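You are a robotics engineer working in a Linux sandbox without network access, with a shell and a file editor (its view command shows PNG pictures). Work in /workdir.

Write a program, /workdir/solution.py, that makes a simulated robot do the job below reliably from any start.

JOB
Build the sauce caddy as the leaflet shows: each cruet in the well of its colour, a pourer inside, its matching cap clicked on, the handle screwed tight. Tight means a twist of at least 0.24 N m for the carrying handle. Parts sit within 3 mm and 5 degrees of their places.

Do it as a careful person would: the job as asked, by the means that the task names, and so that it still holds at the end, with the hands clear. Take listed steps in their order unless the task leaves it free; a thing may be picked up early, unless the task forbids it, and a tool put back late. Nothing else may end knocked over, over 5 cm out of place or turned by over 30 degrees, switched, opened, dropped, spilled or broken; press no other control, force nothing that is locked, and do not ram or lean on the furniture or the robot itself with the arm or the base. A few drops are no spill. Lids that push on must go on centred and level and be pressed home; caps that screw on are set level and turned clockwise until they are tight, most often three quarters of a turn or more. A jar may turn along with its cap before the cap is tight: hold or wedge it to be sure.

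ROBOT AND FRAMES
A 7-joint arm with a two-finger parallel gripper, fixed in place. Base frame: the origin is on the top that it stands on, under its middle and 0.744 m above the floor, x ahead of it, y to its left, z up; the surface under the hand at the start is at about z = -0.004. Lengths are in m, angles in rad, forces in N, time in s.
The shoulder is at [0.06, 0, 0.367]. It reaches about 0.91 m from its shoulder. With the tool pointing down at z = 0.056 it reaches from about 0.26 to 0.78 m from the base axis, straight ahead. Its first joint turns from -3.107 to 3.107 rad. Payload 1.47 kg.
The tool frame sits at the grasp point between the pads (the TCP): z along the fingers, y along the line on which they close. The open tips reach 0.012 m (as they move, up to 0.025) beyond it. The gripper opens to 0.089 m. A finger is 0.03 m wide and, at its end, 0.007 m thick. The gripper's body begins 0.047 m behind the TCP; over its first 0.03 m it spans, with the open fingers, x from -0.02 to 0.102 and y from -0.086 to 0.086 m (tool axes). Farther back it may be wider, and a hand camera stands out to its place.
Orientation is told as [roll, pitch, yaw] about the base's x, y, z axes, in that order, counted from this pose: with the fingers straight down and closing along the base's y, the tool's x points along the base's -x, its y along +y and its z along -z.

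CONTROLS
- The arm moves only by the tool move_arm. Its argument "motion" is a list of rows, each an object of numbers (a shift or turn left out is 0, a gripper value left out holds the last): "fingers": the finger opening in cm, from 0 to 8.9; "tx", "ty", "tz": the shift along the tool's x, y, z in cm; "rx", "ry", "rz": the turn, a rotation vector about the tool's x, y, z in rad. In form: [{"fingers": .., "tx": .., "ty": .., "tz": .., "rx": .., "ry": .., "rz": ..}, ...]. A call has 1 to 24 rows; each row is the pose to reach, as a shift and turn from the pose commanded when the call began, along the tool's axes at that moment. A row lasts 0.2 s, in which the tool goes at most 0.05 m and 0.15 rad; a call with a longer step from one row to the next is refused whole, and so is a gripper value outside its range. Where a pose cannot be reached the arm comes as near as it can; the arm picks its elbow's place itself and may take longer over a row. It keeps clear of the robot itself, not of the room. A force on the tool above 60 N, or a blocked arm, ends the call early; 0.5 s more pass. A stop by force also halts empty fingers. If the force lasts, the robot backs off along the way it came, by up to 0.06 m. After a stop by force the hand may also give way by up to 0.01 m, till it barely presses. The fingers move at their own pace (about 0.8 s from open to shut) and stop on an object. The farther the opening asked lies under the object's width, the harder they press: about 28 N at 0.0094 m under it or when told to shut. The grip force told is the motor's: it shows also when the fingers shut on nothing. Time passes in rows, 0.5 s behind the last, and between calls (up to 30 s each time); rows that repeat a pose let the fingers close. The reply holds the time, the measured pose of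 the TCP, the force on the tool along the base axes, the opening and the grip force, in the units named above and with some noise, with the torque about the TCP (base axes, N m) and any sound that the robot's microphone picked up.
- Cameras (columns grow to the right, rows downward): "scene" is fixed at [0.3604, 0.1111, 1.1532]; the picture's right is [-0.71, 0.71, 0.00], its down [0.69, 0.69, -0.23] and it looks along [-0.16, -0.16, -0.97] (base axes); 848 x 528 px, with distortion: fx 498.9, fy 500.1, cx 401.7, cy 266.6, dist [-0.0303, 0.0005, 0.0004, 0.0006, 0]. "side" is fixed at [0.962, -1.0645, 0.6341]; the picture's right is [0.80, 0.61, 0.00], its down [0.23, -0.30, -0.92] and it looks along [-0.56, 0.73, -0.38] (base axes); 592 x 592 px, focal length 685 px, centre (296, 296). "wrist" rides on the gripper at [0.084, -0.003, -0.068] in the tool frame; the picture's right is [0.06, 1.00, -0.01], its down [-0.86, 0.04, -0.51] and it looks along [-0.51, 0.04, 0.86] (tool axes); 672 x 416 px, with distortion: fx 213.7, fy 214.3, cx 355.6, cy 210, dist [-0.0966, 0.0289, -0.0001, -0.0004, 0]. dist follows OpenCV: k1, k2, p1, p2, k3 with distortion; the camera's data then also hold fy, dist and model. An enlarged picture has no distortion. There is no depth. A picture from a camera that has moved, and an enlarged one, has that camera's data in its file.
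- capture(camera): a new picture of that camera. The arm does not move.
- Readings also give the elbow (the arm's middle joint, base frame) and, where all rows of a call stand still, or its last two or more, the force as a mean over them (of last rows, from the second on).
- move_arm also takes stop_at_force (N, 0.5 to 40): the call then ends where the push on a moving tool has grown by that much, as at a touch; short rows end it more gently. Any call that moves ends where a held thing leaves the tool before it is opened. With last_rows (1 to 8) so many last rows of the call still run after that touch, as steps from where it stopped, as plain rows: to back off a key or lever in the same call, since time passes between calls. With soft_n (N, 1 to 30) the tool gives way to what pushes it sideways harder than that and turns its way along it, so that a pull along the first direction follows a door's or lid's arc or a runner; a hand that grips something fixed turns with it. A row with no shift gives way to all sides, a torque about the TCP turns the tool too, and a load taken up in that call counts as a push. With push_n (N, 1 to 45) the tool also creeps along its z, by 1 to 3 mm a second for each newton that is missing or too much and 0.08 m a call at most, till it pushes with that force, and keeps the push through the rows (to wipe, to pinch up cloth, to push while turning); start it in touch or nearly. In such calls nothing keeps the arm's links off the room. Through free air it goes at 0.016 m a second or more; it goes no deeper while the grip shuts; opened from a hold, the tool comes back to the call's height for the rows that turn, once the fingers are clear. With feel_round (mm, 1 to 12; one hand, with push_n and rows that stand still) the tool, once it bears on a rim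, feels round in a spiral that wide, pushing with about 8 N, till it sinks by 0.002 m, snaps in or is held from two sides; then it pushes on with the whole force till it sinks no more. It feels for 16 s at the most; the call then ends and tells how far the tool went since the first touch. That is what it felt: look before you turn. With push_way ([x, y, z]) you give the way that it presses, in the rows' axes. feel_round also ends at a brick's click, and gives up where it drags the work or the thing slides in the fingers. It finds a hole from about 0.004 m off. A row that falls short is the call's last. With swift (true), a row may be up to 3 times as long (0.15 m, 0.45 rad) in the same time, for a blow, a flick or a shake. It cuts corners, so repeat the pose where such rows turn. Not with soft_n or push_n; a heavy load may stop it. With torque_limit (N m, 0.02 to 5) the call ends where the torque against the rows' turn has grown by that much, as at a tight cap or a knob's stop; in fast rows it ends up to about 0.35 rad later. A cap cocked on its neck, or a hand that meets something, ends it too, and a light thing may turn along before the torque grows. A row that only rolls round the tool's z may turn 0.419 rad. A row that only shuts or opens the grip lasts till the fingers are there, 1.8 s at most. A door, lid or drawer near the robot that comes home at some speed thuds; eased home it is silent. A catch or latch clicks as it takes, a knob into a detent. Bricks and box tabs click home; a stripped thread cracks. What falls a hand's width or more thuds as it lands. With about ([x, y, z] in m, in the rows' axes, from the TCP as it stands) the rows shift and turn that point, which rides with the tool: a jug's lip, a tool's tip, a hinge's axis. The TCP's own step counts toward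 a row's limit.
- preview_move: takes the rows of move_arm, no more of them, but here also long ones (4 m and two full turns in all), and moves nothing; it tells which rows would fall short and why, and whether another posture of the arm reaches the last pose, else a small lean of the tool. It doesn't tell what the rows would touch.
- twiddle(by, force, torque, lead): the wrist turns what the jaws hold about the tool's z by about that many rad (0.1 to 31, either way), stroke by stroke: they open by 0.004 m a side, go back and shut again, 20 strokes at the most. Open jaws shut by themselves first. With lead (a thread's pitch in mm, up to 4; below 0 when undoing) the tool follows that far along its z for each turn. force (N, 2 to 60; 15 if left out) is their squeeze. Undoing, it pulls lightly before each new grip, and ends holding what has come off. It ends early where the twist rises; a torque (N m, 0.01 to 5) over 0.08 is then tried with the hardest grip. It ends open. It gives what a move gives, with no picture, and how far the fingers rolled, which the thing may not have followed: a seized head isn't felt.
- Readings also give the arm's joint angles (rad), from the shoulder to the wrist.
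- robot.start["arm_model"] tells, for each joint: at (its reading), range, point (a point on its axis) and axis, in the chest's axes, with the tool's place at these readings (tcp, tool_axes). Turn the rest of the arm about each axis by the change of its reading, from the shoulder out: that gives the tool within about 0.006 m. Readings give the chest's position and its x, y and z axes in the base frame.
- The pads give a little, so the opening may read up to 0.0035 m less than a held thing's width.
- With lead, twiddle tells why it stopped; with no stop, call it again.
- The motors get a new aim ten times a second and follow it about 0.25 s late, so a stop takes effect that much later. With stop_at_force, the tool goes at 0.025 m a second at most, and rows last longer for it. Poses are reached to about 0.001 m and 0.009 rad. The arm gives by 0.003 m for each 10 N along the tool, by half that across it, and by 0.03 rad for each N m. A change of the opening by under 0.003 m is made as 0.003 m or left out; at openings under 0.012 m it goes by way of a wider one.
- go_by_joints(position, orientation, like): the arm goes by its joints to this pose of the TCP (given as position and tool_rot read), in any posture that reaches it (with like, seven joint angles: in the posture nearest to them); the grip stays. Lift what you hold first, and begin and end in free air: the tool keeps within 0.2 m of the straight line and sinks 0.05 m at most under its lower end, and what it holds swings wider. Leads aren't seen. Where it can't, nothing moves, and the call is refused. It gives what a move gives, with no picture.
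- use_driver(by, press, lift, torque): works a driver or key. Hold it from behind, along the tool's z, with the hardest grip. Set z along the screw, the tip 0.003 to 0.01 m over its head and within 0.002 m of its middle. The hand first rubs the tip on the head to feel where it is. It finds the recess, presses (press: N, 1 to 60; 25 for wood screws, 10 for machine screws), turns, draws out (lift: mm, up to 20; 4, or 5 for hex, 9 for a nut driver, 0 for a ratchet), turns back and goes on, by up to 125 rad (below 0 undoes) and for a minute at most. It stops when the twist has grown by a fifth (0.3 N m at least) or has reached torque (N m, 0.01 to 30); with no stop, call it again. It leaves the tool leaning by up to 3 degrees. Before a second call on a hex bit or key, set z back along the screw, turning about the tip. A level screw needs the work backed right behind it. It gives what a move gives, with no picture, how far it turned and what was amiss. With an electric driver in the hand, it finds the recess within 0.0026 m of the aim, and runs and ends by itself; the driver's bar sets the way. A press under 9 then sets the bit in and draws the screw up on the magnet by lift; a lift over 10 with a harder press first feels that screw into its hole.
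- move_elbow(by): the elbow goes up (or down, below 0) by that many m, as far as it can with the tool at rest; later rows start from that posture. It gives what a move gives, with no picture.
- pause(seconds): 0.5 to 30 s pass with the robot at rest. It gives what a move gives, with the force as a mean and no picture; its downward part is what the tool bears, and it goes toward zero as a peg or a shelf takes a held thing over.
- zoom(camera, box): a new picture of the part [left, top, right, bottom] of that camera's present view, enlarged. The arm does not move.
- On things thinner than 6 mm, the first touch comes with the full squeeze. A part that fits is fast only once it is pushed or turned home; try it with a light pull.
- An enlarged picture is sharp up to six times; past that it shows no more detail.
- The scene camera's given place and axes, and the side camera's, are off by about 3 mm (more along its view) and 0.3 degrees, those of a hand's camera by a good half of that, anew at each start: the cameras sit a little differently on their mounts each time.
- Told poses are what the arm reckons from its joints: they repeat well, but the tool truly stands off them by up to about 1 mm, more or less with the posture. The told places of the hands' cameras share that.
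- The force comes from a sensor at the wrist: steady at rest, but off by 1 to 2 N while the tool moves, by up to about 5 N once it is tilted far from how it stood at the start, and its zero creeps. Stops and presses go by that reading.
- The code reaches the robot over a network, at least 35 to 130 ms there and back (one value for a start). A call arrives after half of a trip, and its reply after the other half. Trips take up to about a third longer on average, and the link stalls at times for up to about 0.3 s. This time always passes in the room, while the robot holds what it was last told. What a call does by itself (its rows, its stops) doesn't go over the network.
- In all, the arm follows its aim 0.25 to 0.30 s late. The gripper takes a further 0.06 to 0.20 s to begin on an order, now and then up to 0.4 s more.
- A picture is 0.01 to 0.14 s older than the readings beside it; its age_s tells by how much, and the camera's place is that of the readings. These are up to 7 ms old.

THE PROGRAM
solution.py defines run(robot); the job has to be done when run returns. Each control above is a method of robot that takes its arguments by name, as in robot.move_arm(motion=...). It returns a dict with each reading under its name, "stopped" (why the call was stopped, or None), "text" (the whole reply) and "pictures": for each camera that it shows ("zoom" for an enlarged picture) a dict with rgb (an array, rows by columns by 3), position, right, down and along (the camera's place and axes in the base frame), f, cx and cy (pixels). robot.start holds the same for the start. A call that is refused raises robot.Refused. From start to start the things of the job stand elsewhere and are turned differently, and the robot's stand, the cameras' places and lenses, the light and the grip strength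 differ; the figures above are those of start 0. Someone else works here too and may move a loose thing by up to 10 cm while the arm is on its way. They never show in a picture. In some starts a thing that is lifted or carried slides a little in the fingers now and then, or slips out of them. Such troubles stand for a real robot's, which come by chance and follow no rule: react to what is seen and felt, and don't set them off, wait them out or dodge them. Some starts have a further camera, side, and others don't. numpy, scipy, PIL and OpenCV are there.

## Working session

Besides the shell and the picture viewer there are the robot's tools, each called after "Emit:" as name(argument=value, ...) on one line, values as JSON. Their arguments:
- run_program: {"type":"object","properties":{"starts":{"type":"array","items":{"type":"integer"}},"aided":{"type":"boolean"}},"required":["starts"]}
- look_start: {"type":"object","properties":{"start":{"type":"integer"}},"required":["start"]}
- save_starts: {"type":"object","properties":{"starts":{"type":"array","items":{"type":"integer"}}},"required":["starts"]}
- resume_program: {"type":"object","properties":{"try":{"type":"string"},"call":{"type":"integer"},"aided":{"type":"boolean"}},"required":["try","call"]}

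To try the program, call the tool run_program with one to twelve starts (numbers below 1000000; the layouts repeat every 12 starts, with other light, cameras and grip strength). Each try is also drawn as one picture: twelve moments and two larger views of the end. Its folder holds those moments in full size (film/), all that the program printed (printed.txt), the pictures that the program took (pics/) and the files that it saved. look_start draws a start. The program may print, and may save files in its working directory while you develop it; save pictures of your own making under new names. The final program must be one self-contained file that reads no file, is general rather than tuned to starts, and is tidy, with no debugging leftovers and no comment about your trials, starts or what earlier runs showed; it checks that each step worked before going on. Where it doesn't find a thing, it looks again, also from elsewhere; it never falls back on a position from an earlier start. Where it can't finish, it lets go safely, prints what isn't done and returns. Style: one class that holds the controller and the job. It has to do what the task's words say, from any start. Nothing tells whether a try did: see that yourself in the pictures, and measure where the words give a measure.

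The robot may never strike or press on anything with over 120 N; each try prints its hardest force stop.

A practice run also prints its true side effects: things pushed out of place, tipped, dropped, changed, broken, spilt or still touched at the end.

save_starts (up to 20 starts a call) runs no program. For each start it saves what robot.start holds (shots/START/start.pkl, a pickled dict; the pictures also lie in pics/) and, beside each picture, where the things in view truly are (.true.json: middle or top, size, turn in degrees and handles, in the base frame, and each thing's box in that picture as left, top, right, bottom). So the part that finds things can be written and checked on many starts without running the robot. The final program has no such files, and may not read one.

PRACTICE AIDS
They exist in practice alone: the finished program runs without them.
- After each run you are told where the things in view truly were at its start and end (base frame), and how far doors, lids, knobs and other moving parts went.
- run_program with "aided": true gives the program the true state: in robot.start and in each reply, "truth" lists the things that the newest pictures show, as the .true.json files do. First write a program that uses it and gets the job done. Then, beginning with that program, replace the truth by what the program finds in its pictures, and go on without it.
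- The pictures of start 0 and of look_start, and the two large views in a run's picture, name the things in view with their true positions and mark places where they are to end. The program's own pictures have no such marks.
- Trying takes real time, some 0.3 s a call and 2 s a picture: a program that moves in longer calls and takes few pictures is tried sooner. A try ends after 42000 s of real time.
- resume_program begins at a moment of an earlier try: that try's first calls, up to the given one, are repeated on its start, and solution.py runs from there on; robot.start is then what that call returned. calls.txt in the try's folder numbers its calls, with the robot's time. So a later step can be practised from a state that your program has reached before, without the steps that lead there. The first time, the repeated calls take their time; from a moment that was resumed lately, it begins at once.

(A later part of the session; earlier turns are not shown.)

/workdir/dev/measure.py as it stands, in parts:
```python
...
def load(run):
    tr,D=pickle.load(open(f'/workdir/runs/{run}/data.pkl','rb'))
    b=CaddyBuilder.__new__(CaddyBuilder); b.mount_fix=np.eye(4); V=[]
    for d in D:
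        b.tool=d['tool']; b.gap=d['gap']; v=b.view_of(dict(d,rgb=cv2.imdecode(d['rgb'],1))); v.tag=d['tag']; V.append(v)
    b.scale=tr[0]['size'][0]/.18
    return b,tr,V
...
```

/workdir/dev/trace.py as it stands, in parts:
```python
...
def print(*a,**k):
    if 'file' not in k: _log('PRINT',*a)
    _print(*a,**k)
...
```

Emit:
run_program(starts=[149,152,155,156,157,158,159,160,161,162])

```text
start 149: the program ran to its end; ended at 1018 s after 699 calls; force stops 0; side effects: none; picture: runs/023_start149/film.png
truly, at the start (base frame, m): round caddy base middle [0.29, -0.291, 0.027], turned -87.0 degrees; steel sleeve middle [0.153, -0.375, 0.004], turned 67.0 degrees; five-ring guard middle [0.321, -0.539, -0.001], turned -124.0 degrees; white cruet middle [0.155, -0.292, 0.028], turned -148.0 degrees; pourer middle [0.186, -0.508, 0.005], turned -75.0 degrees; black cruet middle [0.363, 0.145, 0.028], turned 145.0 degrees; pourer middle [0.375, 0.006, 0.005], turned 158.0 degrees; yellow cruet middle [0.426, -0.031, 0.028], turned -126.0 degrees; pourer middle [0.526, 0.124, 0.005], turned -167.0 degrees; red cruet middle [0.378, -0.147, 0.028], turned -89.0 degrees; pourer middle [0.044, -0.472, 0.005], turned 178.0 degrees; green cruet middle [0.516, -0.015, 0.028], turned 5.0 degrees; pourer middle [0.124, -0.514, 0.005], turned -95.0 degrees; carrying handle middle [0.248, -0.417, 0.006], turned 178.0 degrees; white cruet cap middle [0.054, -0.163, 0.007], turned 28.0 degrees; black cruet cap middle [0.427, -0.31, 0.007], turned 23.0 degrees
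truly, at the end (base frame, m): round caddy base middle [0.291, -0.291, 0.027], turned -87.0 degrees; steel sleeve middle [0.29, -0.291, 0.021], turned 110.0 degrees; five-ring guard middle [0.287, -0.294, 0.041], turned 128.0 degrees; white cruet middle [0.347, -0.289, 0.045], turned 87.0 degrees; pourer middle [0.311, -0.344, 0.086], turned -105.0 degrees; black cruet middle [0.306, -0.238, 0.045], turned 92.0 degrees; pourer middle [0.305, -0.239, 0.086], turned 131.0 degrees; yellow cruet middle [0.245, -0.261, 0.045], turned 168.0 degrees; pourer middle [0.346, -0.289, 0.086], turned 130.0 degrees; red cruet middle [0.248, -0.327, 0.045], turned 38.0 degrees; pourer middle [0.245, -0.262, 0.086], turned -1.0 degrees; green cruet middle [0.311, -0.344, 0.045], turned -177.0 degrees; pourer middle [0.248, -0.327, 0.086], turned 82.0 degrees; carrying handle middle [0.291, -0.291, 0.092], turned 110.0 degrees; white cruet cap middle [0.347, -0.289, 0.089], turned -52.0 degrees; black cruet cap middle [0.306, -0.238, 0.089], turned 2.0 degrees
Trying again: the handle slipped out of the fingers.
The caddy is built.

start 152: the program ran to its end; ended at 459 s after 206 calls; force stops 0; side effects: none; picture: runs/023_start152/film.png
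truly, at the start (base frame, m): round caddy base middle [0.261, -0.309, 0.025], turned 111.0 degrees; steel sleeve middle [0.502, -0.052, 0.002], turned 81.0 degrees; five-ring guard middle [0.376, -0.554, -0.002], turned -99.0 degrees; white cruet middle [0.404, -0.115, 0.026], turned -167.0 degrees; pourer middle [0.045, -0.588, 0.004], turned 43.0 degrees; black cruet middle [0.347, -0.117, 0.026], turned 119.0 degrees; pourer middle [0.234, -0.599, 0.004], turned -43.0 degrees; yellow cruet middle [0.242, -0.064, 0.026], turned -107.0 degrees; pourer middle [0.27, 0.015, 0.004], turned 81.0 degrees; red cruet middle [0.082, -0.2, 0.026], turned 26.0 degrees; pourer middle [0.376, 0.033, 0.004], turned 33.0 degrees; green cruet middle [0.342, -0.03, 0.026], turned -49.0 degrees; pourer middle [0.096, -0.262, 0.004], turned -128.0 degrees; carrying handle middle [0.017, -0.484, 0.005], turned -42.0 degrees; white cruet cap middle [0.076, -0.383, 0.006], turned -147.0 degrees; black cruet cap middle [0.116, -0.641, 0.006], turned -7.0 degrees
truly, at the end (base frame, m): round caddy base middle [0.259, -0.313, 0.025], turned 106.0 degrees; steel sleeve middle [0.4, -0.195, 0.002], turned -113.0 degrees; five-ring guard middle [0.369, -0.56, -0.002], turned -110.0 degrees; white cruet middle [0.404, -0.115, 0.026], turned -167.0 degrees; pourer middle [0.045, -0.588, 0.004], turned 43.0 degrees; black cruet middle [0.347, -0.117, 0.026], turned 119.0 degrees; pourer middle [0.234, -0.599, 0.004], turned -43.0 degrees; yellow cruet middle [0.242, -0.064, 0.026], turned -107.0 degrees; pourer middle [0.27, 0.015, 0.004], turned 81.0 degrees; red cruet middle [0.082, -0.2, 0.026], turned 26.0 degrees; pourer middle [0.376, 0.033, 0.004], turned 33.0 degrees; green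 cruet middle [0.342, -0.03, 0.026], turned -49.0 degrees; pourer middle [0.096, -0.262, 0.004], turned -128.0 degrees; carrying handle middle [0.017, -0.484, 0.005], turned -42.0 degrees; white cruet cap middle [0.076, -0.383, 0.006], turned -147.0 degrees; black cruet cap middle [0.116, -0.641, 0.006], turned -7.0 degrees
Trying again: the hand did not get where it was sent.
Trying again: the base is not where it was.
Stopped: the cap was not found. Not done: the sleeve, green cruet, red cruet, yellow cruet, black cruet, white cruet, the guard, the handle, green pourer, red pourer, yellow pourer, black pourer, white pourer, green cap, red cap, yellow cap, black cap, white cap

start 155: the program ran to its end; ended at 1095 s after 774 calls; force stops 0; side effects: none; picture: runs/023_start155/film.png
truly, at the start (base frame, m): round caddy base middle [0.422, 0.032, 0.026], turned -60.0 degrees; steel sleeve middle [0.463, -0.155, 0.004], turned -23.0 degrees; five-ring guard middle [0.634, -0.071, -0.001], turned -43.0 degrees; white cruet middle [0.368, 0.213, 0.027], turned -11.0 degrees; pourer middle [0.404, -0.152, 0.005], turned 106.0 degrees; black cruet middle [0.095, 0.273, 0.027], turned 61.0 degrees; pourer middle [0.429, -0.285, 0.005], turned 12.0 degrees; yellow cruet middle [0.203, 0.04, 0.027], turned -118.0 degrees; pourer middle [0.626, -0.267, 0.005], turned -47.0 degrees; red cruet middle [0.258, -0.093, 0.027], turned -46.0 degrees; pourer middle [0.227, 0.287, 0.005], turned -65.0 degrees; green cruet middle [0.274, 0.172, 0.027], turned -74.0 degrees; pourer middle [0.251, 0.226, 0.005], turned 23.0 degrees; carrying handle middle [0.372, -0.373, 0.007], turned -30.0 degrees; white cruet cap middle [0.539, -0.205, 0.007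], turned -77.0 degrees; black cruet cap middle [0.31, -0.276, 0.007], turned -9.0 degrees
truly, at the end (base frame, m): round caddy base middle [0.418, 0.035, 0.026], turned -60.0 degrees; steel sleeve middle [0.418, 0.035, 0.02], turned 0.0 degrees; five-ring guard middle [0.417, 0.04, 0.04], turned 12.0 degrees; white cruet middle [0.464, 0.061, 0.044], turned 15.0 degrees; pourer middle [0.457, -0.001, 0.083], turned 123.0 degrees; black cruet middle [0.406, 0.087, 0.044], turned 80.0 degrees; pourer middle [0.406, 0.087, 0.083], turned -15.0 degrees; yellow cruet middle [0.363, 0.04, 0.044], turned 21.0 degrees; pourer middle [0.464, 0.061, 0.083], turned 118.0 degrees; red cruet middle [0.396, -0.013, 0.044], turned -161.0 degrees; pourer middle [0.363, 0.04, 0.083], turned -89.0 degrees; green cruet middle [0.457, -0.001, 0.044], turned -175.0 degrees; pourer middle [0.396, -0.013, 0.083], turned 23.0 degrees; carrying handle middle [0.418, 0.035, 0.089], turned -5.0 degrees; white cruet cap middle [0.464, 0.061, 0.087], turned 178.0 degrees; black cruet cap middle [0.406, 0.087, 0.087], turned -111.0 degrees
Trying again: the sleeve is not where it was.
The caddy is built.

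start 156: the program ran to its end; ended at 1166 s after 786 calls; force stops 0; side effects: none; picture: runs/023_start156/film.png
truly, at the start (base frame, m): round caddy base middle [0.284, 0.102, 0.036], turned -37.0 degrees; steel sleeve middle [0.2, -0.094, 0.01], turned 53.0 degrees; five-ring guard middle [0.554, -0.08, 0.005], turned -34.0 degrees; white cruet middle [0.433, 0.156, 0.037], turned -173.0 degrees; pourer middle [0.457, -0.282, 0.012], turned 0.0 degrees; black cruet middle [0.194, 0.233, 0.037], turned 27.0 degrees; pourer middle [0.339, -0.179, 0.012], turned 40.0 degrees; yellow cruet middle [0.366, -0.124, 0.037], turned -26.0 degrees; pourer middle [0.144, 0.356, 0.012], turned -15.0 degrees; red cruet middle [0.186, 0.404, 0.037], turned 67.0 degrees; pourer middle [0.238, 0.312, 0.012], turned -26.0 degrees; green cruet middle [0.077, 0.302, 0.037], turned 16.0 degrees; pourer middle [0.207, -0.292, 0.012], turned 141.0 degrees; carrying handle middle [0.407, -0.05, 0.014], turned 32.0 degrees; white cruet cap middle [0.416, -0.19, 0.014], turned -23.0 degrees; black cruet cap middle [0.077, 0.4, 0.014], turned -94.0 degrees
truly, at the end (base frame, m): round caddy base middle [0.284, 0.102, 0.036], turned -37.0 degrees; steel sleeve middle [0.284, 0.101, 0.03], turned 160.0 degrees; five-ring guard middle [0.29, 0.101, 0.052], turned -109.0 degrees; white cruet middle [0.321, 0.152, 0.057], turned 68.0 degrees; pourer middle [0.321, 0.152, 0.103], turned -11.0 degrees; black cruet middle [0.249, 0.155, 0.057], turned -11.0 degrees; pourer middle [0.284, 0.04, 0.103], turned 32.0 degrees; yellow cruet middle [0.225, 0.085, 0.057], turned -147.0 degrees; red cruet middle [0.284, 0.04, 0.057], turned -166.0 degrees; pourer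 middle [0.344, 0.082, 0.103], turned 144.0 degrees; green cruet middle [0.344, 0.082, 0.057], turned 6.0 degrees; pourer middle [0.249, 0.155, 0.103], turned -162.0 degrees; carrying handle middle [0.284, 0.102, 0.11], turned 23.0 degrees; white cruet cap middle [0.321, 0.152, 0.107], turned 24.0 degrees; black cruet cap middle [0.249, 0.155, 0.107], turned 21.0 degrees; yellow cruet cap middle [0.225, 0.085, 0.107], turned 22.0 degrees
The caddy is built.

start 157: the program ran to its end; ended at 1189 s after 762 calls; force stops 0; side effects: none; picture: runs/023_start157/film.png
truly, at the start (base frame, m): round caddy base middle [0.363, 0.091, 0.032], turned -50.0 degrees; steel sleeve middle [0.495, -0.138, 0.007], turned -134.0 degrees; five-ring guard middle [0.621, -0.059, 0.001], turned -60.0 degrees; white cruet middle [0.321, 0.263, 0.034], turned 177.0 degrees; pourer middle [0.56, 0.109, 0.008], turned -112.0 degrees; black cruet middle [0.245, 0.322, 0.034], turned -141.0 degrees; pourer middle [0.389, -0.217, 0.008], turned 71.0 degrees; yellow cruet middle [0.041, 0.329, 0.034], turned -116.0 degrees; pourer middle [0.162, 0.481, 0.008], turned 76.0 degrees; red cruet middle [0.248, -0.118, 0.034], turned 139.0 degrees; pourer middle [0.128, 0.388, 0.008], turned 47.0 degrees; green cruet middle [0.234, 0.189, 0.034], turned -74.0 degrees; pourer middle [0.385, 0.261, 0.008], turned -135.0 degrees; carrying handle middle [0.523, -0.346, 0.01], turned 122.0 degrees; white cruet cap middle [0.456, 0.208, 0.01], turned 5.0 degrees; black cruet cap middle [0.32, -0.1, 0.01], turned -34.0 degrees
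truly, at the end (base frame, m): round caddy base middle [0.363, 0.091, 0.032], turned -50.0 degrees; steel sleeve middle [0.363, 0.092, 0.026], turned -174.0 degrees; five-ring guard middle [0.368, 0.095, 0.049], turned -51.0 degrees; white cruet middle [0.411, 0.131, 0.053], turned 126.0 degrees; pourer middle [0.349, 0.031, 0.099], turned -81.0 degrees; black cruet middle [0.34, 0.151, 0.053], turned -130.0 degrees; pourer middle [0.301, 0.088, 0.099], turned -96.0 degrees; yellow cruet middle [0.301, 0.088, 0.053], turned -121.0 degrees; pourer middle [0.41, 0.131, 0.099], turned 122.0 degrees; red cruet middle [0.348, 0.031, 0.053], turned 40.0 degrees; pourer middle [0.34, 0.151, 0.099], turned 98.0 degrees; green cruet middle [0.417, 0.058, 0.053], turned 177.0 degrees; pourer middle [0.416, 0.058, 0.099], turned 43.0 degrees; carrying handle middle [0.363, 0.091, 0.106], turned 177.0 degrees; white cruet cap middle [0.411, 0.131, 0.103], turned 10.0 degrees; black cruet cap middle [0.34, 0.151, 0.103], turned 136.0 degrees
Trying again: the cap is not where it was.
The caddy is built.

start 158: the program ran to its end; ended at 1017 s after 552 calls; force stops 0; side effects: none; picture: runs/023_start158/film.png
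truly, at the start (base frame, m): round caddy base middle [0.311, -0.114, 0.036], turned -99.0 degrees; steel sleeve middle [0.435, -0.227, 0.012], turned -29.0 degrees; five-ring guard middle [0.472, -0.394, 0.007], turned -62.0 degrees; white cruet middle [0.328, 0.039, 0.037], turned -116.0 degrees; pourer middle [0.135, -0.48, 0.013], turned -58.0 degrees; black cruet middle [0.399, 0.235, 0.037], turned 7.0 degrees; pourer middle [0.349, 0.101, 0.013], turned -21.0 degrees; yellow cruet middle [0.425, 0.03, 0.037], turned 143.0 degrees; pourer middle [0.236, -0.453, 0.013], turned 144.0 degrees; red cruet middle [0.417, 0.094, 0.037], turned -34.0 degrees; pourer middle [0.195, -0.26, 0.013], turned -170.0 degrees; green cruet middle [0.227, 0.01, 0.037], turned -36.0 degrees; pourer middle [0.25, 0.196, 0.013], turned 74.0 degrees; carrying handle middle [0.25, -0.396, 0.015], turned -30.0 degrees; white cruet cap middle [0.008, -0.341, 0.015], turned -89.0 degrees; black cruet cap middle [0.111, -0.247, 0.015], turned 134.0 degrees
truly, at the end (base frame, m): round caddy base middle [0.311, -0.114, 0.036], turned -99.0 degrees; steel sleeve middle [0.312, -0.114, 0.03], turned 97.0 degrees; five-ring guard middle [0.314, -0.109, 0.05], turned -27.0 degrees; white cruet middle [0.368, -0.124, 0.054], turned 180.0 degrees; pourer middle [0.135, -0.48, 0.013], turned -58.0 degrees; black cruet middle [0.336, -0.063, 0.054], turned -67.0 degrees; pourer middle [0.259, -0.141, 0.096], turned -176.0 degrees; yellow cruet middle [0.27, -0.073, 0.054], turned -44.0 degrees; pourer middle [0.236, -0.453, 0.013], turned 144.0 degrees; red cruet middle [0.26, -0.141, 0.054], turned 24.0 degrees; pourer middle [0.32, -0.171, 0.096], turned 144.0 degrees; green cruet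 middle [0.321, -0.171, 0.054], turned -114.0 degrees; pourer middle [0.309, 0.081, 0.01], turned -11.0 degrees; carrying handle middle [0.311, -0.114, 0.103], turned 92.0 degrees; white cruet cap middle [0.008, -0.341, 0.015], turned -89.0 degrees; black cruet cap middle [0.111, -0.247, 0.015], turned 134.0 degrees
Trying again: the pourer slipped out of the fingers.
Stopped: the pourer was not found. Not done: yellow pourer, black pourer, white pourer, green cap, red cap, yellow cap, black cap, white cap

start 159: the program ran to its end; ended at 904 s after 650 calls; force stops 0; side effects: none; picture: runs/023_start159/film.png
truly, at the start (base frame, m): round caddy base middle [0.279, -0.288, 0.039], turned -84.0 degrees; steel sleeve middle [0.37, -0.455, 0.013], turned 180.0 degrees; five-ring guard middle [0.325, -0.575, 0.008], turned -18.0 degrees; white cruet middle [0.277, 0.015, 0.04], turned -112.0 degrees; pourer middle [0.097, -0.485, 0.015], turned -22.0 degrees; black cruet middle [0.223, -0.105, 0.04], turned -93.0 degrees; pourer middle [0.149, -0.682, 0.015], turned 55.0 degrees; yellow cruet middle [0.397, -0.189, 0.04], turned -25.0 degrees; pourer middle [0.144, -0.377, 0.015], turned -78.0 degrees; red cruet middle [0.153, -0.166, 0.04], turned 153.0 degrees; pourer middle [0.299, -0.069, 0.015], turned -109.0 degrees; green cruet middle [0.443, -0.07, 0.04], turned 15.0 degrees; pourer middle [0.116, -0.255, 0.015], turned 156.0 degrees; carrying handle middle [0.405, -0.358, 0.016], turned -114.0 degrees; white cruet cap middle [0.297, 0.123, 0.017], turned 179.0 degrees; black cruet cap middle [0.141, -0.564, 0.017], turned 141.0 degrees
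truly, at the end (base frame, m): round caddy base middle [0.279, -0.289, 0.039], turned -84.0 degrees; steel sleeve middle [0.279, -0.289, 0.032], turned -90.0 degrees; five-ring guard middle [0.281, -0.283, 0.055], turned -13.0 degrees; white cruet middle [0.341, -0.283, 0.059], turned 172.0 degrees; pourer middle [0.293, -0.23, 0.105], turned 25.0 degrees; black cruet middle [0.292, -0.229, 0.059], turned -10.0 degrees; pourer middle [0.341, -0.283, 0.105], turned 2.0 degrees; yellow cruet middle [0.226, -0.257, 0.059], turned 15.0 degrees; pourer middle [0.305, -0.345, 0.105], turned -39.0 degrees; red cruet middle [0.233, -0.33, 0.059], turned 48.0 degrees; pourer middle [0.226, -0.257, 0.105], turned 81.0 degrees; green cruet middle [0.305, -0.345, 0.059], turned -142.0 degrees; pourer middle [0.233, -0.33, 0.105], turned 118.0 degrees; carrying handle middle [0.279, -0.289, 0.111], turned 93.0 degrees; white cruet cap middle [0.341, -0.283, 0.109], turned 131.0 degrees; black cruet cap middle [0.292, -0.229, 0.109], turned -96.0 degrees
The caddy is built.

start 160: the program ran to its end; ended at 971 s after 703 calls; force stops 0; side effects: none; picture: runs/023_start160/film.png
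truly, at the start (base frame, m): round caddy base middle [0.303, -0.292, 0.03], turned -99.0 degrees; steel sleeve middle [0.089, -0.513, 0.005], turned -5.0 degrees; five-ring guard middle [0.397, -0.59, 0.0], turned 6.0 degrees; white cruet middle [0.251, -0.433, 0.031], turned 65.0 degrees; pourer middle [0.207, -0.558, 0.006], turned -147.0 degrees; black cruet middle [0.275, -0.018, 0.031], turned 98.0 degrees; pourer middle [0.155, -0.204, 0.006], turned 141.0 degrees; yellow cruet middle [0.339, 0.081, 0.031], turned -119.0 degrees; pourer middle [0.413, 0.067, 0.006], turned -86.0 degrees; red cruet middle [0.35, -0.13, 0.031], turned 174.0 degrees; pourer middle [0.371, -0.475, 0.006], turned -15.0 degrees; green cruet middle [0.184, -0.056, 0.031], turned -116.0 degrees; pourer middle [0.144, -0.452, 0.006], turned 26.0 degrees; carrying handle middle [-0.028, -0.569, 0.008], turned 156.0 degrees; white cruet cap middle [0.108, -0.366, 0.008], turned -113.0 degrees; black cruet cap middle [0.423, -0.064, 0.008], turned -51.0 degrees
truly, at the end (base frame, m): round caddy base middle [0.303, -0.292, 0.03], turned -99.0 degrees; steel sleeve middle [0.303, -0.292, 0.023], turned 39.0 degrees; five-ring guard middle [0.309, -0.293, 0.045], turned -100.0 degrees; white cruet middle [0.362, -0.302, 0.049], turned -60.0 degrees; pourer middle [0.331, -0.237, 0.093], turned -27.0 degrees; black cruet middle [0.331, -0.237, 0.049], turned 147.0 degrees; pourer middle [0.312, -0.352, 0.093], turned 153.0 degrees; yellow cruet middle [0.26, -0.25, 0.049], turned -109.0 degrees; pourer middle [0.362, -0.302, 0.093], turned -57.0 degrees; red cruet middle [0.248, -0.319, 0.049], turned 87.0 degrees; pourer middle [0.248, -0.32, 0.093], turned -82.0 degrees; green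 cruet middle [0.312, -0.352, 0.049], turned -171.0 degrees; pourer middle [0.261, -0.25, 0.093], turned -84.0 degrees; carrying handle middle [0.303, -0.292, 0.1], turned 62.0 degrees; white cruet cap middle [0.362, -0.302, 0.098], turned -179.0 degrees; black cruet cap middle [0.331, -0.237, 0.098], turned -65.0 degrees
The caddy is built.

start 161: the program ran to its end; ended at 476 s after 297 calls; force stops 0; side effects: none; picture: runs/023_start161/film.png
truly, at the start (base frame, m): round caddy base middle [0.291, -0.291, 0.027], turned -87.0 degrees; steel sleeve middle [0.153, -0.375, 0.004], turned 67.0 degrees; five-ring guard middle [0.321, -0.539, -0.001], turned -124.0 degrees; white cruet middle [0.155, -0.292, 0.028], turned -148.0 degrees; pourer middle [0.186, -0.508, 0.005], turned -75.0 degrees; black cruet middle [0.363, 0.145, 0.028], turned 145.0 degrees; pourer middle [0.375, 0.006, 0.005], turned 158.0 degrees; yellow cruet middle [0.426, -0.031, 0.028], turned -125.0 degrees; pourer middle [0.526, 0.124, 0.005], turned -167.0 degrees; red cruet middle [0.378, -0.147, 0.028], turned -89.0 degrees; pourer middle [0.044, -0.472, 0.005], turned 178.0 degrees; green cruet middle [0.516, -0.015, 0.028], turned 5.0 degrees; pourer middle [0.124, -0.514, 0.005], turned -95.0 degrees; carrying handle middle [0.248, -0.417, 0.006], turned 178.0 degrees; white cruet cap middle [0.054, -0.163, 0.007], turned 28.0 degrees; black cruet cap middle [0.427, -0.31, 0.007], turned 23.0 degrees
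truly, at the end (base frame, m): round caddy base middle [0.29, -0.29, 0.027], turned -87.0 degrees; steel sleeve middle [0.29, -0.291, 0.021], turned 91.0 degrees; five-ring guard middle [0.321, -0.539, -0.001], turned -124.0 degrees; white cruet middle [0.155, -0.292, 0.028], turned -148.0 degrees; pourer middle [0.186, -0.508, 0.005], turned -75.0 degrees; black cruet middle [0.363, 0.145, 0.028], turned 145.0 degrees; pourer middle [0.375, 0.006, 0.005], turned 158.0 degrees; yellow cruet middle [0.426, -0.031, 0.028], turned -125.0 degrees; pourer middle [0.526, 0.124, 0.005], turned -167.0 degrees; red cruet middle [0.378, -0.147, 0.028], turned -89.0 degrees; pourer middle [0.044, -0.472, 0.005], turned 178.0 degrees; green cruet middle [0.516, -0.015, 0.028], turned 5.0 degrees; pourer middle [0.124, -0.514, 0.005], turned -95.0 degrees; carrying handle middle [0.248, -0.417, 0.006], turned 178.0 degrees; white cruet cap middle [0.054, -0.163, 0.007], turned 28.0 degrees; black cruet cap middle [0.427, -0.31, 0.007], turned 23.0 degrees
Trying again: the sleeve slipped out of the fingers.
Stopped: the sleeve was not found. Not done: the sleeve, green cruet, red cruet, yellow cruet, black cruet, white cruet, the guard, the handle, green pourer, red pourer, yellow pourer, black pourer, white pourer, green cap, red cap, yellow cap, black cap, white cap

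start 162: the program ran to its end; ended at 1534 s after 1069 calls; force stops 0; side effects: none; picture: runs/023_start162/film.png
truly, at the start (base frame, m): round caddy base middle [0.305, -0.252, 0.03], turned -104.0 degrees; steel sleeve middle [0.39, -0.388, 0.006], turned -179.0 degrees; five-ring guard middle [0.391, -0.528, 0.001], turned 27.0 degrees; white cruet middle [0.32, -0.074, 0.032], turned -45.0 degrees; pourer middle [0.138, -0.23, 0.007], turned -56.0 degrees; black cruet middle [0.404, 0.182, 0.032], turned 98.0 degrees; pourer middle [0.459, -0.279, 0.007], turned -100.0 degrees; yellow cruet middle [0.321, -0.005, 0.032], turned 96.0 degrees; pourer middle [0.234, 0.126, 0.007], turned 84.0 degrees; red cruet middle [0.426, -0.192, 0.032], turned -161.0 degrees; pourer middle [0.086, -0.466, 0.007], turned 122.0 degrees; green cruet middle [0.391, 0.009, 0.032], turned -80.0 degrees; pourer middle [0.328, -0.389, 0.007], turned 110.0 degrees; carrying handle middle [0.039, -0.582, 0.009], turned 105.0 degrees; white cruet cap middle [0.454, -0.021, 0.009], turned 98.0 degrees; black cruet cap middle [0.433, -0.406, 0.009], turned -65.0 degrees
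truly, at the end (base frame, m): round caddy base middle [0.307, -0.253, 0.03], turned -104.0 degrees; steel sleeve middle [0.307, -0.254, 0.024], turned -32.0 degrees; five-ring guard middle [0.308, -0.259, 0.046], turned -176.0 degrees; white cruet middle [0.365, -0.268, 0.05], turned -139.0 degrees; pourer middle [0.269, -0.208, 0.094], turned 108.0 degrees; black cruet middle [0.338, -0.203, 0.05], turned 171.0 degrees; pourer middle [0.251, -0.276, 0.094], turned 139.0 degrees; yellow cruet middle [0.268, -0.208, 0.05], turned 68.0 degrees; pourer middle [0.365, -0.268, 0.094], turned 84.0 degrees; red cruet middle [0.251, -0.277, 0.05], turned 180.0 degrees; pourer middle [0.338, -0.203, 0.094], turned -166.0 degrees; green cruet middle [0.312, -0.313, 0.05], turned 159.0 degrees; pourer middle [0.312, -0.313, 0.094], turned 118.0 degrees; carrying handle middle [0.307, -0.253, 0.1], turned 1.0 degrees; white cruet cap middle [0.365, -0.268, 0.098], turned -53.0 degrees; black cruet cap middle [0.338, -0.203, 0.098], turned 22.0 degrees
Trying again: the cruet slipped out of the fingers.
Trying again: the cruet slipped out of the fingers.
Trying again: the hand did not get where it was sent.
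Trying again: the cruet slipped out of the fingers.
Trying again: the cruet slipped out of the fingers.
The caddy is built.
```

```bash
cd /workdir && cat dev/up.sh dev/ov.sh dev/lg.sh; dev/up.sh 023_152 8 200 | head -40
```

```text
#!/bin/bash
# up.sh RUN [before]: context of each upset
grep -B${2:-4} PRINT runs/${1/_/_start}/log.txt | sed 's/^ *[0-9.]* //; s/  */ /g; s/, / /g' | cut -c1-${3:-210}
#!/bin/bash
# ov.sh RUN [from to]: outline
awk -v a=${2:-0} -v b=${3:-99999} '{n=substr($2,2)+0; if(n>=a&&n<=b)print}' /workdir/runs/${1/_/_start}/log.txt | awk '/> inspect/{q=1} /< inspect/{q=0} !(q&&/POSE/)' | grep "PRINT\|sightings\|> search\|> install\|> pick\|> set_down\|POSE\|< inspect\|END\|CRASH\|> nudge" | sed 's/^ *[0-9.]* //; s/  */ /g; s/, / /g' | cut -c1-${4:-150}
#!/bin/bash
# lg.sh RUN from to
awk -v a=$2 -v b=$3 '{n=substr($2,2)+0; if(n>=a&&n<=b)print}' runs/${1/_/_start}/log.txt | sed 's/^ *[0-9.]* //; s/  */ /g; s/, / /g; s/ q [-0-9. ]*;/;/' | cut -c1-${4:-200}
#73 . m11 P[0.451 -0.036 0.127 -0.704 0.002] g35.3 F [-0.2 0.2 -0.1] Mz -0.01 q -0.3 0.2 0.2 2.5 -0.1 0.4 -0.7 ; 
#74 . m12 P[0.504 -0.054 0.122 -2.249 -0.003] g35.3 F [-0.3 0.3 0.3] Mz -0.01 q -0.5 0.3 0.4 2.3 -0.3 0.5 -2.1 ; 
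#75 . go_by_joints P[0.503 -0.054 0.122 -2.246 -0.004] g35.3 F [0.2 0.4 -0.1] Mz 0.00 q -0.3 0.3 0.2 2.3 -0.1 0.5 -2.2 ; 
#76 confirm view26 sleeve 0.86 shown 1.00 d [-1.5 2.2 0.5] yaw 0.000
#77 . m4 {'stop_at_force': 6} P[0.502 -0.052 0.053 -2.251 -0.0] g35.3 F [-0.3 0.2 0.3] Mz 0.00 q -0.3 0.5 0.1 2.3 -0.2 0.3 -2.1 ; 
#78 confirm view27 sleeve 0.90 shown 1.00 d [-0.4 0.1 0.3] yaw 0.000
#79 . m4 {'stop_at_force': 6} P[0.503 -0.052 0.033 -2.243 -0.009] g35.3 F [-1.3 0.3 1.3] Mz -0.03 q -0.2 0.6 0.1 2.3 -0.2 0.3 -2.1 ; STOP stopped in row 4: the force
#80 . m3 P[0.502 -0.051 0.033 -2.241 -0.003] g35.3 F [-0.9 0.4 0.0] Mz -0.01 q -0.2 0.6 0.1 2.3 -0.2 0.3 -2.1 ; 
#80 PRINT Trying again: the hand did not get where it was sent.
--
#93 fit view30 sleeve 0.86 shown 0.56 d [0.2 -0.2 -0.2] rot [-0.038 -0.004 0.0]
#93 > insert P[0.0 0.0 0.017 0.0 3.142] True
#94 POSE P[0.261 -0.31 0.039 0.599 -0.035] cost 3.3945 3.3945
#95 . m2 P[0.503 -0.053 0.127 1.042 -0.002] g16.4 F [0.7 0.2 -0.4] Mz 0.05 q 0.1 0.3 -0.2 2.3 0.1 0.5 1.0 ; 
#96 . m8 P[0.378 -0.183 0.131 0.822 0.016] g16.4 F [-0.1 3.5 1.0] Mz 0.05 q -0.1 0.1 -0.4 2.6 0.1 0.4 0.8 ; 
#97 . go_by_joints P[0.378 -0.183 0.131 0.82 0.011] g16.4 F [0.8 0.1 -1.3] Mz 0.10 q -0.5 0.1 -0.0 2.6 0.0 0.4 0.8 ; 
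#98 . m8 P[0.258 -0.31 0.136 0.605 -0.033] g16.4 F [-2.3 0.6 0.1] Mz -0.01 q -0.7 0.1 -0.3 2.6 0.1 0.5 0.5 ; 
#99 confirm view31 base 0.15 shown 0.95 d [11.1 8.7 -0.4] yaw 0.257
#99 PRINT Trying again: the base is not where it was.
--
#199 . go_by_joints P[0.41 -0.282 0.126 0.146 -0.035] g16.1 F [-0.3 0.6 -0.6] Mz 0.00 q -0.6 0.3 -0.1 2.3 0.1 0.6 0.1 ; 
#200 . m2 P[0.41 -0.284 0.082 0.151 -0.035] g16.1 F [1.1 -0.3 0.9] Mz 0.01 q -0.6 0.4 -0.1 2.3 0.1 0.5 0.1 ; 
#201 fit view80 sleeve 0.67 shown 0.54 d [0.2 0.3 0.0] rot [0.003 -0.006 -0.0]
#201 fit view80 sleeve 0.67 shown 0.54 d [0.2 0.3 0.0] rot [0.003 -0.006 -0.0]
#202 . m3 {'stop_at_force': 6} P[0.412 -0.282 0.065 0.15 -0.037] g16.1 F [-0.6 0.8 -0.1] Mz 0.00 q -0.6 0.5 -0.1 2.3 0.1 0.4 0.1 ; STOP stopped in row 2: the force
#203 . m3 P[0.41 -0.282 0.065 0.147 -0.037] g16.1 F [-0.4 0.5 0.0] Mz -0.01 q -0.6 0.5 -0.1 2.3 0.1 0.4 0.1 ; 
#204 . m5 {'stop_at_force': 4} P[0.412 -0.282 0.058 0.145 -0.037] g16.1 F [1.6 0.6 0.5] Mz 0.06 q -0.6 0.5 -0.1 2.3 0.1 0.4 0.1 ; STOP stopped in row 2: the force
#205 . m1 P[0.411 -0.283 0.058 0.15 -0.039] g36.0 F [0.9 0.4 0.3] Mz 0.01 q -0.6 0.5 -0.1 2.3 0.1 0.4 0.1 ; 
#205 PRINT Stopped: the cap was not found. Not done: the sleeve green cruet red cruet yellow cruet black cruet white cruet the guard the handle green pourer red pourer yellow pourer black pourer white
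```

```bash
cd /workdir && dev/up.sh 023_161 5 170 | head -12; echo; dev/up.sh 023_158 3 170 | head; dev/ov.sh 023_158 440 552 250 | head -50
```

```text
#83 fit view26 sleeve 0.85 shown 0.55 d [-0.5 0.0 -0.1] rot [0.001 -0.001 0.0]
#83 fit view26 sleeve 0.85 shown 0.55 d [-0.5 0.0 -0.1] rot [0.001 -0.001 0.0]
#84 . m1 P[0.291 -0.292 0.13 0.303 -0.03] g16.7 F [-0.1 0.1 -0.2] Mz 0.01 q -0.9 0.1 0.0 2.6 0.0 0.5 0.3 ; 
#85 . m2 {'stop_at_force': 6} P[0.292 -0.291 0.098 0.307 -0.028] g16.7 F [-0.1 0.3 -0.4] Mz 0.01 q -0.9 0.2 0.0 2.6 -0.0 0.4 0.3 ; 
#86 . m22 {'stop_at_force': 5} P[0.292 -0.293 0.058 0.304 -0.028] g7.7 F [-0.1 -1.5 3.0] Mz 0.01 q -1.0 0.4 0.0 2.6 -0.0 0.3 0.3 ; STOP stopped in row 16: the force
#86 PRINT Trying again: the sleeve slipped out of the fingers.
--
#296 fit view92 sleeve 0.37 shown 1.00 d [0.2 0.5 -0.0] rot [0.0 -0.0 0.009]
#296 fit view93 sleeve 0.40 shown 1.00 d [0.5 0.2 -0.0] rot [0.0 -0.0 0.02]
#296 fit view94 sleeve 0.34 shown 1.00 d [-2.7 3.0 0.0] rot [-0.0 0.0 0.019]
#296 < inspect False
#296 > give_up

#436 . m7 P[0.297 0.134 0.209 1.063 -0.005] g22.4 F [-1.1 -0.8 -0.9] Mz -0.02 q 0.4 -0.5 0.1 2.9 0.1 0.8 1.0 ; 
#437 . m3 P[0.325 0.07 0.209 0.636 0.003] g22.4 F [-0.9 -1.0 -1.1] Mz -0.02 q 0.3 -0.5 -0.1 2.9 -0.0 0.8 0.7 ; 
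#438 . m3 P[0.335 0.001 0.21 0.236 -0.003] g11.9 F [-0.8 -1.1 -0.7] Mz -0.02 q 0.2 -0.5 -0.3 2.9 -0.2 0.8 0.4 ; STOP heard: thud | stopped in row 3: the held thing left t
#438 PRINT Trying again: the pourer slipped out of the fingers.
--
#551 sightings pourer 
#551 < inspect False
#551 > give_up
#551 PRINT Stopped: the pourer was not found. Not done: yellow pourer black pourer white pourer green cap red cap yellow cap black cap white cap
#451 sightings pourer 0.62/299[308 82]t128y137 0.40/364[309 80] 0.39/429[309 80]t68y-39
#470 sightings pourer 0.35/958[310 80]
#470 < inspect False
#485 sightings pourer 0.51/556[308 81]t127y96 0.48/655[309 80] 0.47/560[308 81]t128y160 0.45/776[309 80]t68y-56 0.41/124[572 -159]t127y-26 0.41/791[310 80]t67y-28 0.34/122[549 -183]t128y-73 0.34/222[513 -164]t90y-163
#500 sightings pourer 0.60/571[309 82]t128y132 0.41/87[667 -101]t90y-141 0.41/514[310 78]t127y-154 0.41/550[309 80]t127y171 0.40/601[309 81] 0.40/772[308 82]t89y131 0.40/513[311 78]t127y-67 0.39/25[-24 -119]t90y-153
#515 sightings pourer 0.65/49[308 82]t128y130 0.43/71[366 -895]t89y154 0.41/71[310 80]t67y-45 0.40/47[555 115]t128y68 0.37/900[549 -256]t68y92 0.30/187[496 58]t68y-1 0.28/603[600 -255]t67y90 0.26/111[791 -165]t128y-23
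#530 sightings pourer 0.55/53[545 -253]t90y95 0.46/40[582 -106]t90y16 0.41/66[608 -127]t68y-171
#551 sightings pourer 
#551 < inspect False
#551 PRINT Stopped: the pourer was not found. Not done: yellow pourer black pourer white pourer green cap red cap yellow cap black cap white cap
#552 END real 1414 cpu 319 MB 289
```

```bash
cd /workdir && dev/ov.sh 023_152 99 206 250 | head -40; python3 dev/v.py 023_152:31,32r,33r,34r,35r,36r; dev/lg.sh 023_152 99 125 120 | grep fit | head -40
```

```text
#99 PRINT Trying again: the base is not where it was.
#100 > search base/None@[260.7 -309.2 -11.0]
#111 sightings base 0.37/3904[259 -313]
#124 sightings base 0.42/6202[264 -225] 0.40/7858[259 -313]
#124 > search cap/yellow@[334.6 -194.2 -11.0]
#133 sightings cap 0.28/171[191 -300]t90y100
#147 sightings cap 0.42/387[394 -292]t90y-166
#162 sightings cap 0.78/243[116 -415] 0.78/292[118 -638] 0.66/529[115 -414]t180y162 0.42/47[118 -892]t90y-170 0.41/52[343 -849] 0.40/59[438 -336]t89y90 0.40/47[159 -956]t90y-84 0.39/296[206 -692]t90y11
#174 sightings cap 0.61/31[483 -423]t89y-90 0.47/45[137 -31]t90y173 0.47/50[439 -422]t89y-90 0.45/45[-442 -638]t90y-82 0.45/81[431 -421]t89y-90 0.44/30[153 -911]t90y-171 0.42/25[-552 -320]t89y-96 0.42/47[211 -881]
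#193 sightings cap 0.68/31[71 -377] 0.60/40[72 -376]t180y173 0.46/80[58 -119]t90y91 0.32/115[393 -304]t90y-176
#194 > set_down
#195 POSE P[0.411 -0.283 0.022 0.149 -0.035] cost 0.1466 0.1466
#205 PRINT Stopped: the cap was not found. Not done: the sleeve green cruet red cruet yellow cruet black cruet white cruet the guard the handle green pourer red pourer yellow pourer black pourer white pourer green cap red cap yellow cap black cap whi
#206 END real 759 cpu 192 MB 281
#111 fit view32 cap 0.04 shown 1.00 d [1.1 -1.4 0.0] rot [0.0 0.0 0.0]
#111 fit view33 cap 0.08 shown 0.91 d [-1.5 -1.3 -0.0] rot [0.0 0.0 0.0]
#111 fit view34 cap 0.09 shown 1.00 d [1.5 -2.6 0.0] rot [0.0 0.0 0.0]
#111 fit view35 cap 0.10 shown 0.94 d [3.3 2.1 0.0] rot [0.0 0.0 0.0]
#111 fit view34 cruet 0.79 shown 1.00 d [1.2 -0.9 -0.0] rot [0.0 0.0 0.0]
#111 fit view32 guard 0.05 shown 0.96 d [2.6 -2.0 0.0] rot [-0.0 -0.0 0.007]
#111 fit view32 cap 0.02 shown 1.00 d [-2.3 -0.5 -0.0] rot [0.0 0.0 0.0]
#111 fit view34 cap 0.05 shown 1.00 d [-1.0 2.7 0.0] rot [0.0 0.0 0.0]
#111 fit view35 cap 0.08 shown 0.43 d [-2.0 -0.2 0.0] rot [0.0 0.0 0.0]
#111 fit view32 cap 0.64 shown 0.87 d [-1.7 0.3 -0.0] rot [0.0 0.0 0.0]
#111 fit view33 cap 0.52 shown 1.00 d [-1.6 -0.0 0.0] rot [0.0 0.0 0.0]
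#111 fit view34 cap 0.18 shown 1.00 d [-1.1 0.0 -0.0] rot [0.0 0.0 0.0]
#111 fit view35 cap 0.24 shown 1.00 d [-1.0 0.6 -0.0] rot [0.0 0.0 0.0]
#111 fit view33 cruet 0.74 shown 1.00 d [-1.3 5.1 -0.0] rot [0.0 0.0 0.0]
#111 fit view35 cruet 0.25 shown 0.94 d [1.2 3.2 -0.0] rot [0.0 0.0 0.0]
#111 fit view32 cruet 0.69 shown 1.00 d [2.2 -1.7 -0.0] rot [0.0 0.0 0.0]
#111 fit view34 cruet 0.72 shown 0.88 d [3.1 -2.3 -0.0] rot [0.0 0.0 0.0]
#111 fit view34 handle 0.66 shown 0.57 d [0.4 2.3 -0.0] rot [0.0 0.0 0.011]
#111 fit view35 handle 0.59 shown 0.83 d [0.7 3.6 -0.0] rot [0.0 0.0 0.001]
#111 fit view32 cruet 0.72 shown 1.00 d [0.2 0.1 -0.0] rot [0.0 0.0 0.0]
#111 fit view33 cap 0.90 shown 1.00 d [-1.3 4.2 0.0] rot [0.0 0.0 0.0]
#111 fit view34 cap 0.55 shown 1.00 d [-0.7 4.0 -0.0] rot [0.0 0.0 0.0]
#111 fit view35 cap 0.59 shown 1.00 d [-0.5 4.5 -0.0] rot [0.0 0.0 0.0]
#111 fit view33 pourer 0.72 shown 1.00 d [0.2 0.2 -0.0] rot [0.0 0.0 0.0]
#111 fit view34 pourer 0.15 shown 0.83 d [2.7 1.2 0.0] rot [0.0 0.0 0.0]
#111 fit view35 pourer 0.75 shown 1.00 d [1.1 0.2 -0.0] rot [0.0 0.0 0.0]
#111 fit view34 pourer 0.61 shown 1.00 d [-1.0 3.6 -0.0] rot [0.0 0.0 0.0]
#111 fit view32 pourer 0.04 shown 0.63 d [-2.1 0.9 0.0] rot [0.0 0.0 0.0]
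```

View /tmp/v.png

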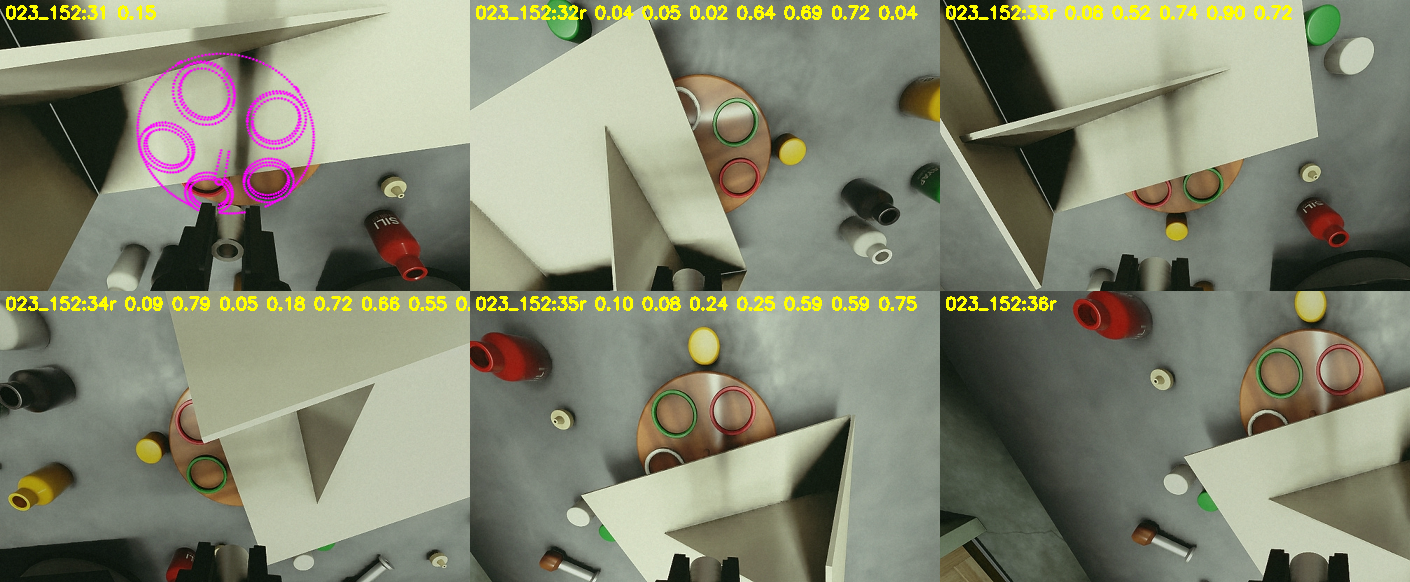

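```bash
cd /workdir && dev/lg.sh 023_152 69 98 150 | grep -v "fit\|confirm"; ls runs/023_start152/film; python3 dev/v.py 023_152:20r,21r,22r,23r,24r,25r
```

```text
#69 . m12 P[0.36 -0.005 0.136 1.98 -0.297] g88.9 F [0.1 0.4 -0.4] Mz -0.02; 
#70 sightings pourer 0.85/884[376 33] 0.39/878[376 32]t127y-96 0.39/844[375 37]t128y111 0.30/1034[375 37]t90y111 0.29/1035[377 36]t89y63
#70 < inspect True
#70 > install sleeve None
#70 > pick sleeve/None@[503.3 -54.3 -11.0] P[0.0 0.0 0.017 0.0 3.142]
#71 POSE P[0.503 -0.054 0.022 -2.25 0.0] cost 4.557 4.557
#72 . m12 P[0.403 -0.02 0.132 0.718 -0.002] g35.3 F [-0.4 0.0 0.2] Mz 0.01; 
#73 . m11 P[0.451 -0.036 0.127 -0.704 0.002] g35.3 F [-0.2 0.2 -0.1] Mz -0.01; 
#74 . m12 P[0.504 -0.054 0.122 -2.249 -0.003] g35.3 F [-0.3 0.3 0.3] Mz -0.01; 
#75 . go_by_joints P[0.503 -0.054 0.122 -2.246 -0.004] g35.3 F [0.2 0.4 -0.1] Mz 0.00; 
#77 . m4 {'stop_at_force': 6} P[0.502 -0.052 0.053 -2.251 -0.0] g35.3 F [-0.3 0.2 0.3] Mz 0.00; 
#79 . m4 {'stop_at_force': 6} P[0.503 -0.052 0.033 -2.243 -0.009] g35.3 F [-1.3 0.3 1.3] Mz -0.03; STOP stopped in row 4: the force
#80 . m3 P[0.502 -0.051 0.033 -2.241 -0.003] g35.3 F [-0.9 0.4 0.0] Mz -0.01; 
#80 PRINT Trying again: the hand did not get where it was sent.
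#80 > back_off
#81 . m4 P[0.501 -0.052 0.103 -2.243 -0.002] g35.3 F [-0.3 0.4 -0.2] Mz 0.00; 
#81 > pick sleeve/None@[501.4 -51.9 -10.3] P[0.0 0.0 0.017 0.0 3.142]
#82 POSE P[0.501 -0.052 0.022 1.05 0.0] cost 6.1351 6.1351
#83 . m13 P[0.502 -0.052 0.114 -0.594 0.005] g35.3 F [-0.2 0.4 -0.6] Mz -0.01; 
#84 . m13 P[0.502 -0.052 0.122 1.044 0.0] g35.3 F [1.2 0.6 -1.2] Mz 0.09; 
#85 . go_by_joints P[0.503 -0.051 0.122 1.042 0.0] g35.3 F [0.4 0.7 -0.1] Mz 0.05; 
#87 . m4 {'stop_at_force': 6} P[0.502 -0.054 0.054 1.051 0.002] g35.3 F [0.0 0.1 0.2] Mz -0.01; 
#89 . m4 {'stop_at_force': 6} P[0.503 -0.052 0.022 1.054 0.002] g35.3 F [0.0 0.1 0.0] Mz -0.01; 
#90 . m1 P[0.503 -0.052 0.022 1.046 0.002] g16.4 F [-0.1 0.3 -0.1] Mz 0.00; 
#91 . m3 P[0.502 -0.053 0.042 1.044 0.002] g16.4 F [-0.4 0.4 -0.2] Mz 0.00; 
#92 . m2 P[0.502 -0.053 0.083 1.044 0.002] g16.4 F [-0.2 0.0 -0.4] Mz -0.01; 
#93 > insert P[0.0 0.0 0.017 0.0 3.142] True
#94 POSE P[0.261 -0.31 0.039 0.599 -0.035] cost 3.3945 3.3945
#95 . m2 P[0.503 -0.053 0.127 1.042 -0.002] g16.4 F [0.7 0.2 -0.4] Mz 0.05; 
#96 . m8 P[0.378 -0.183 0.131 0.822 0.016] g16.4 F [-0.1 3.5 1.0] Mz 0.05; 
#97 . go_by_joints P[0.378 -0.183 0.131 0.82 0.011] g16.4 F [0.8 0.1 -1.3] Mz 0.10; 
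#98 . m8 P[0.258 -0.31 0.136 0.605 -0.033] g16.4 F [-2.3 0.6 0.1] Mz -0.01; 
00_0s.png
01_28s.png
02_46s.png
03_67s.png
04_84s.png
05_131s.png
06_168s.png
07_198s.png
08_242s.png
09_297s.png
10_386s.png
11_459s.png
```

View /workdir/runs/023_start152/film.png

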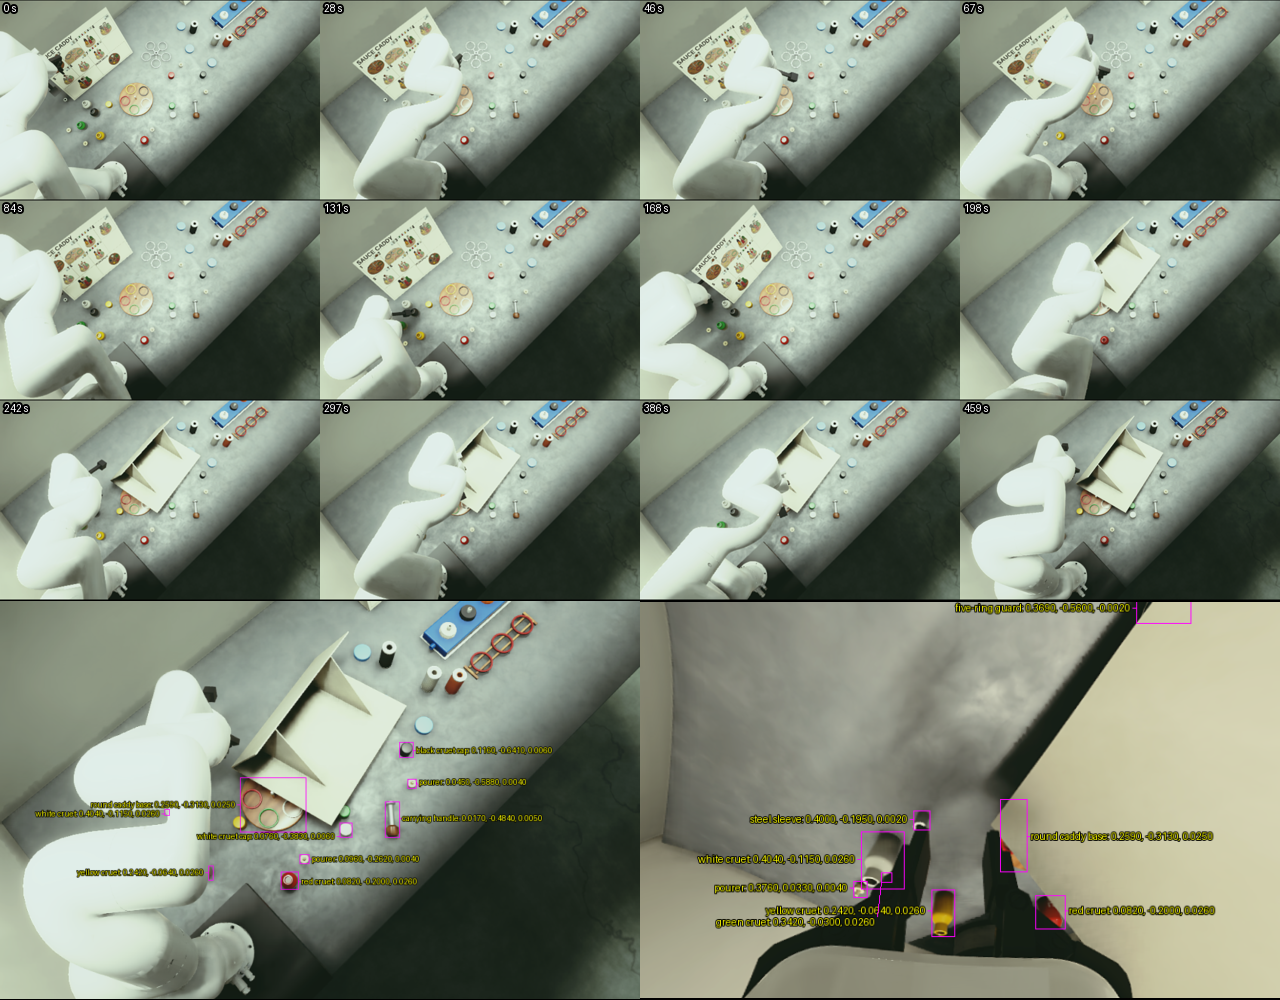

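```bash
cd /workdir && python3 dev/v.py 023_152:12r,13r,16r,17r,18r,19r,20r,21r,1r; ls shots | head -50; ls shots/8/pics; python3 -c "
import json;d=json.load(open('shots/8/pics/000_scene.true.json'));print(type(d));print([ (t['name']) for t in (d if isinstance(d,list) else d.get('things'))])"
```

```text
0
1
10
11
12
13
14
15
16
17
18
19
2
20
21
22
23
24
25
26
27
28
29
3
30
31
32
33
34
35
4
5
500000
500001
500002
500003
500004
500005
500006
500007
500008
500009
500010
500011
6
7
8
9
000_scene.json
000_scene.png
000_scene.true.json
000_side.json
000_side.png
000_side.true.json
000_wrist.json
000_wrist.png
000_wrist.true.json
<class 'dict'>
['round caddy base', 'steel sleeve', 'five-ring guard', 'white cruet', 'pourer', 'black cruet', 'pourer', 'yellow cruet', 'pourer', 'red cruet', 'pourer', 'green cruet', 'pourer', 'carrying handle', 'white cruet cap', 'black cruet cap']
```

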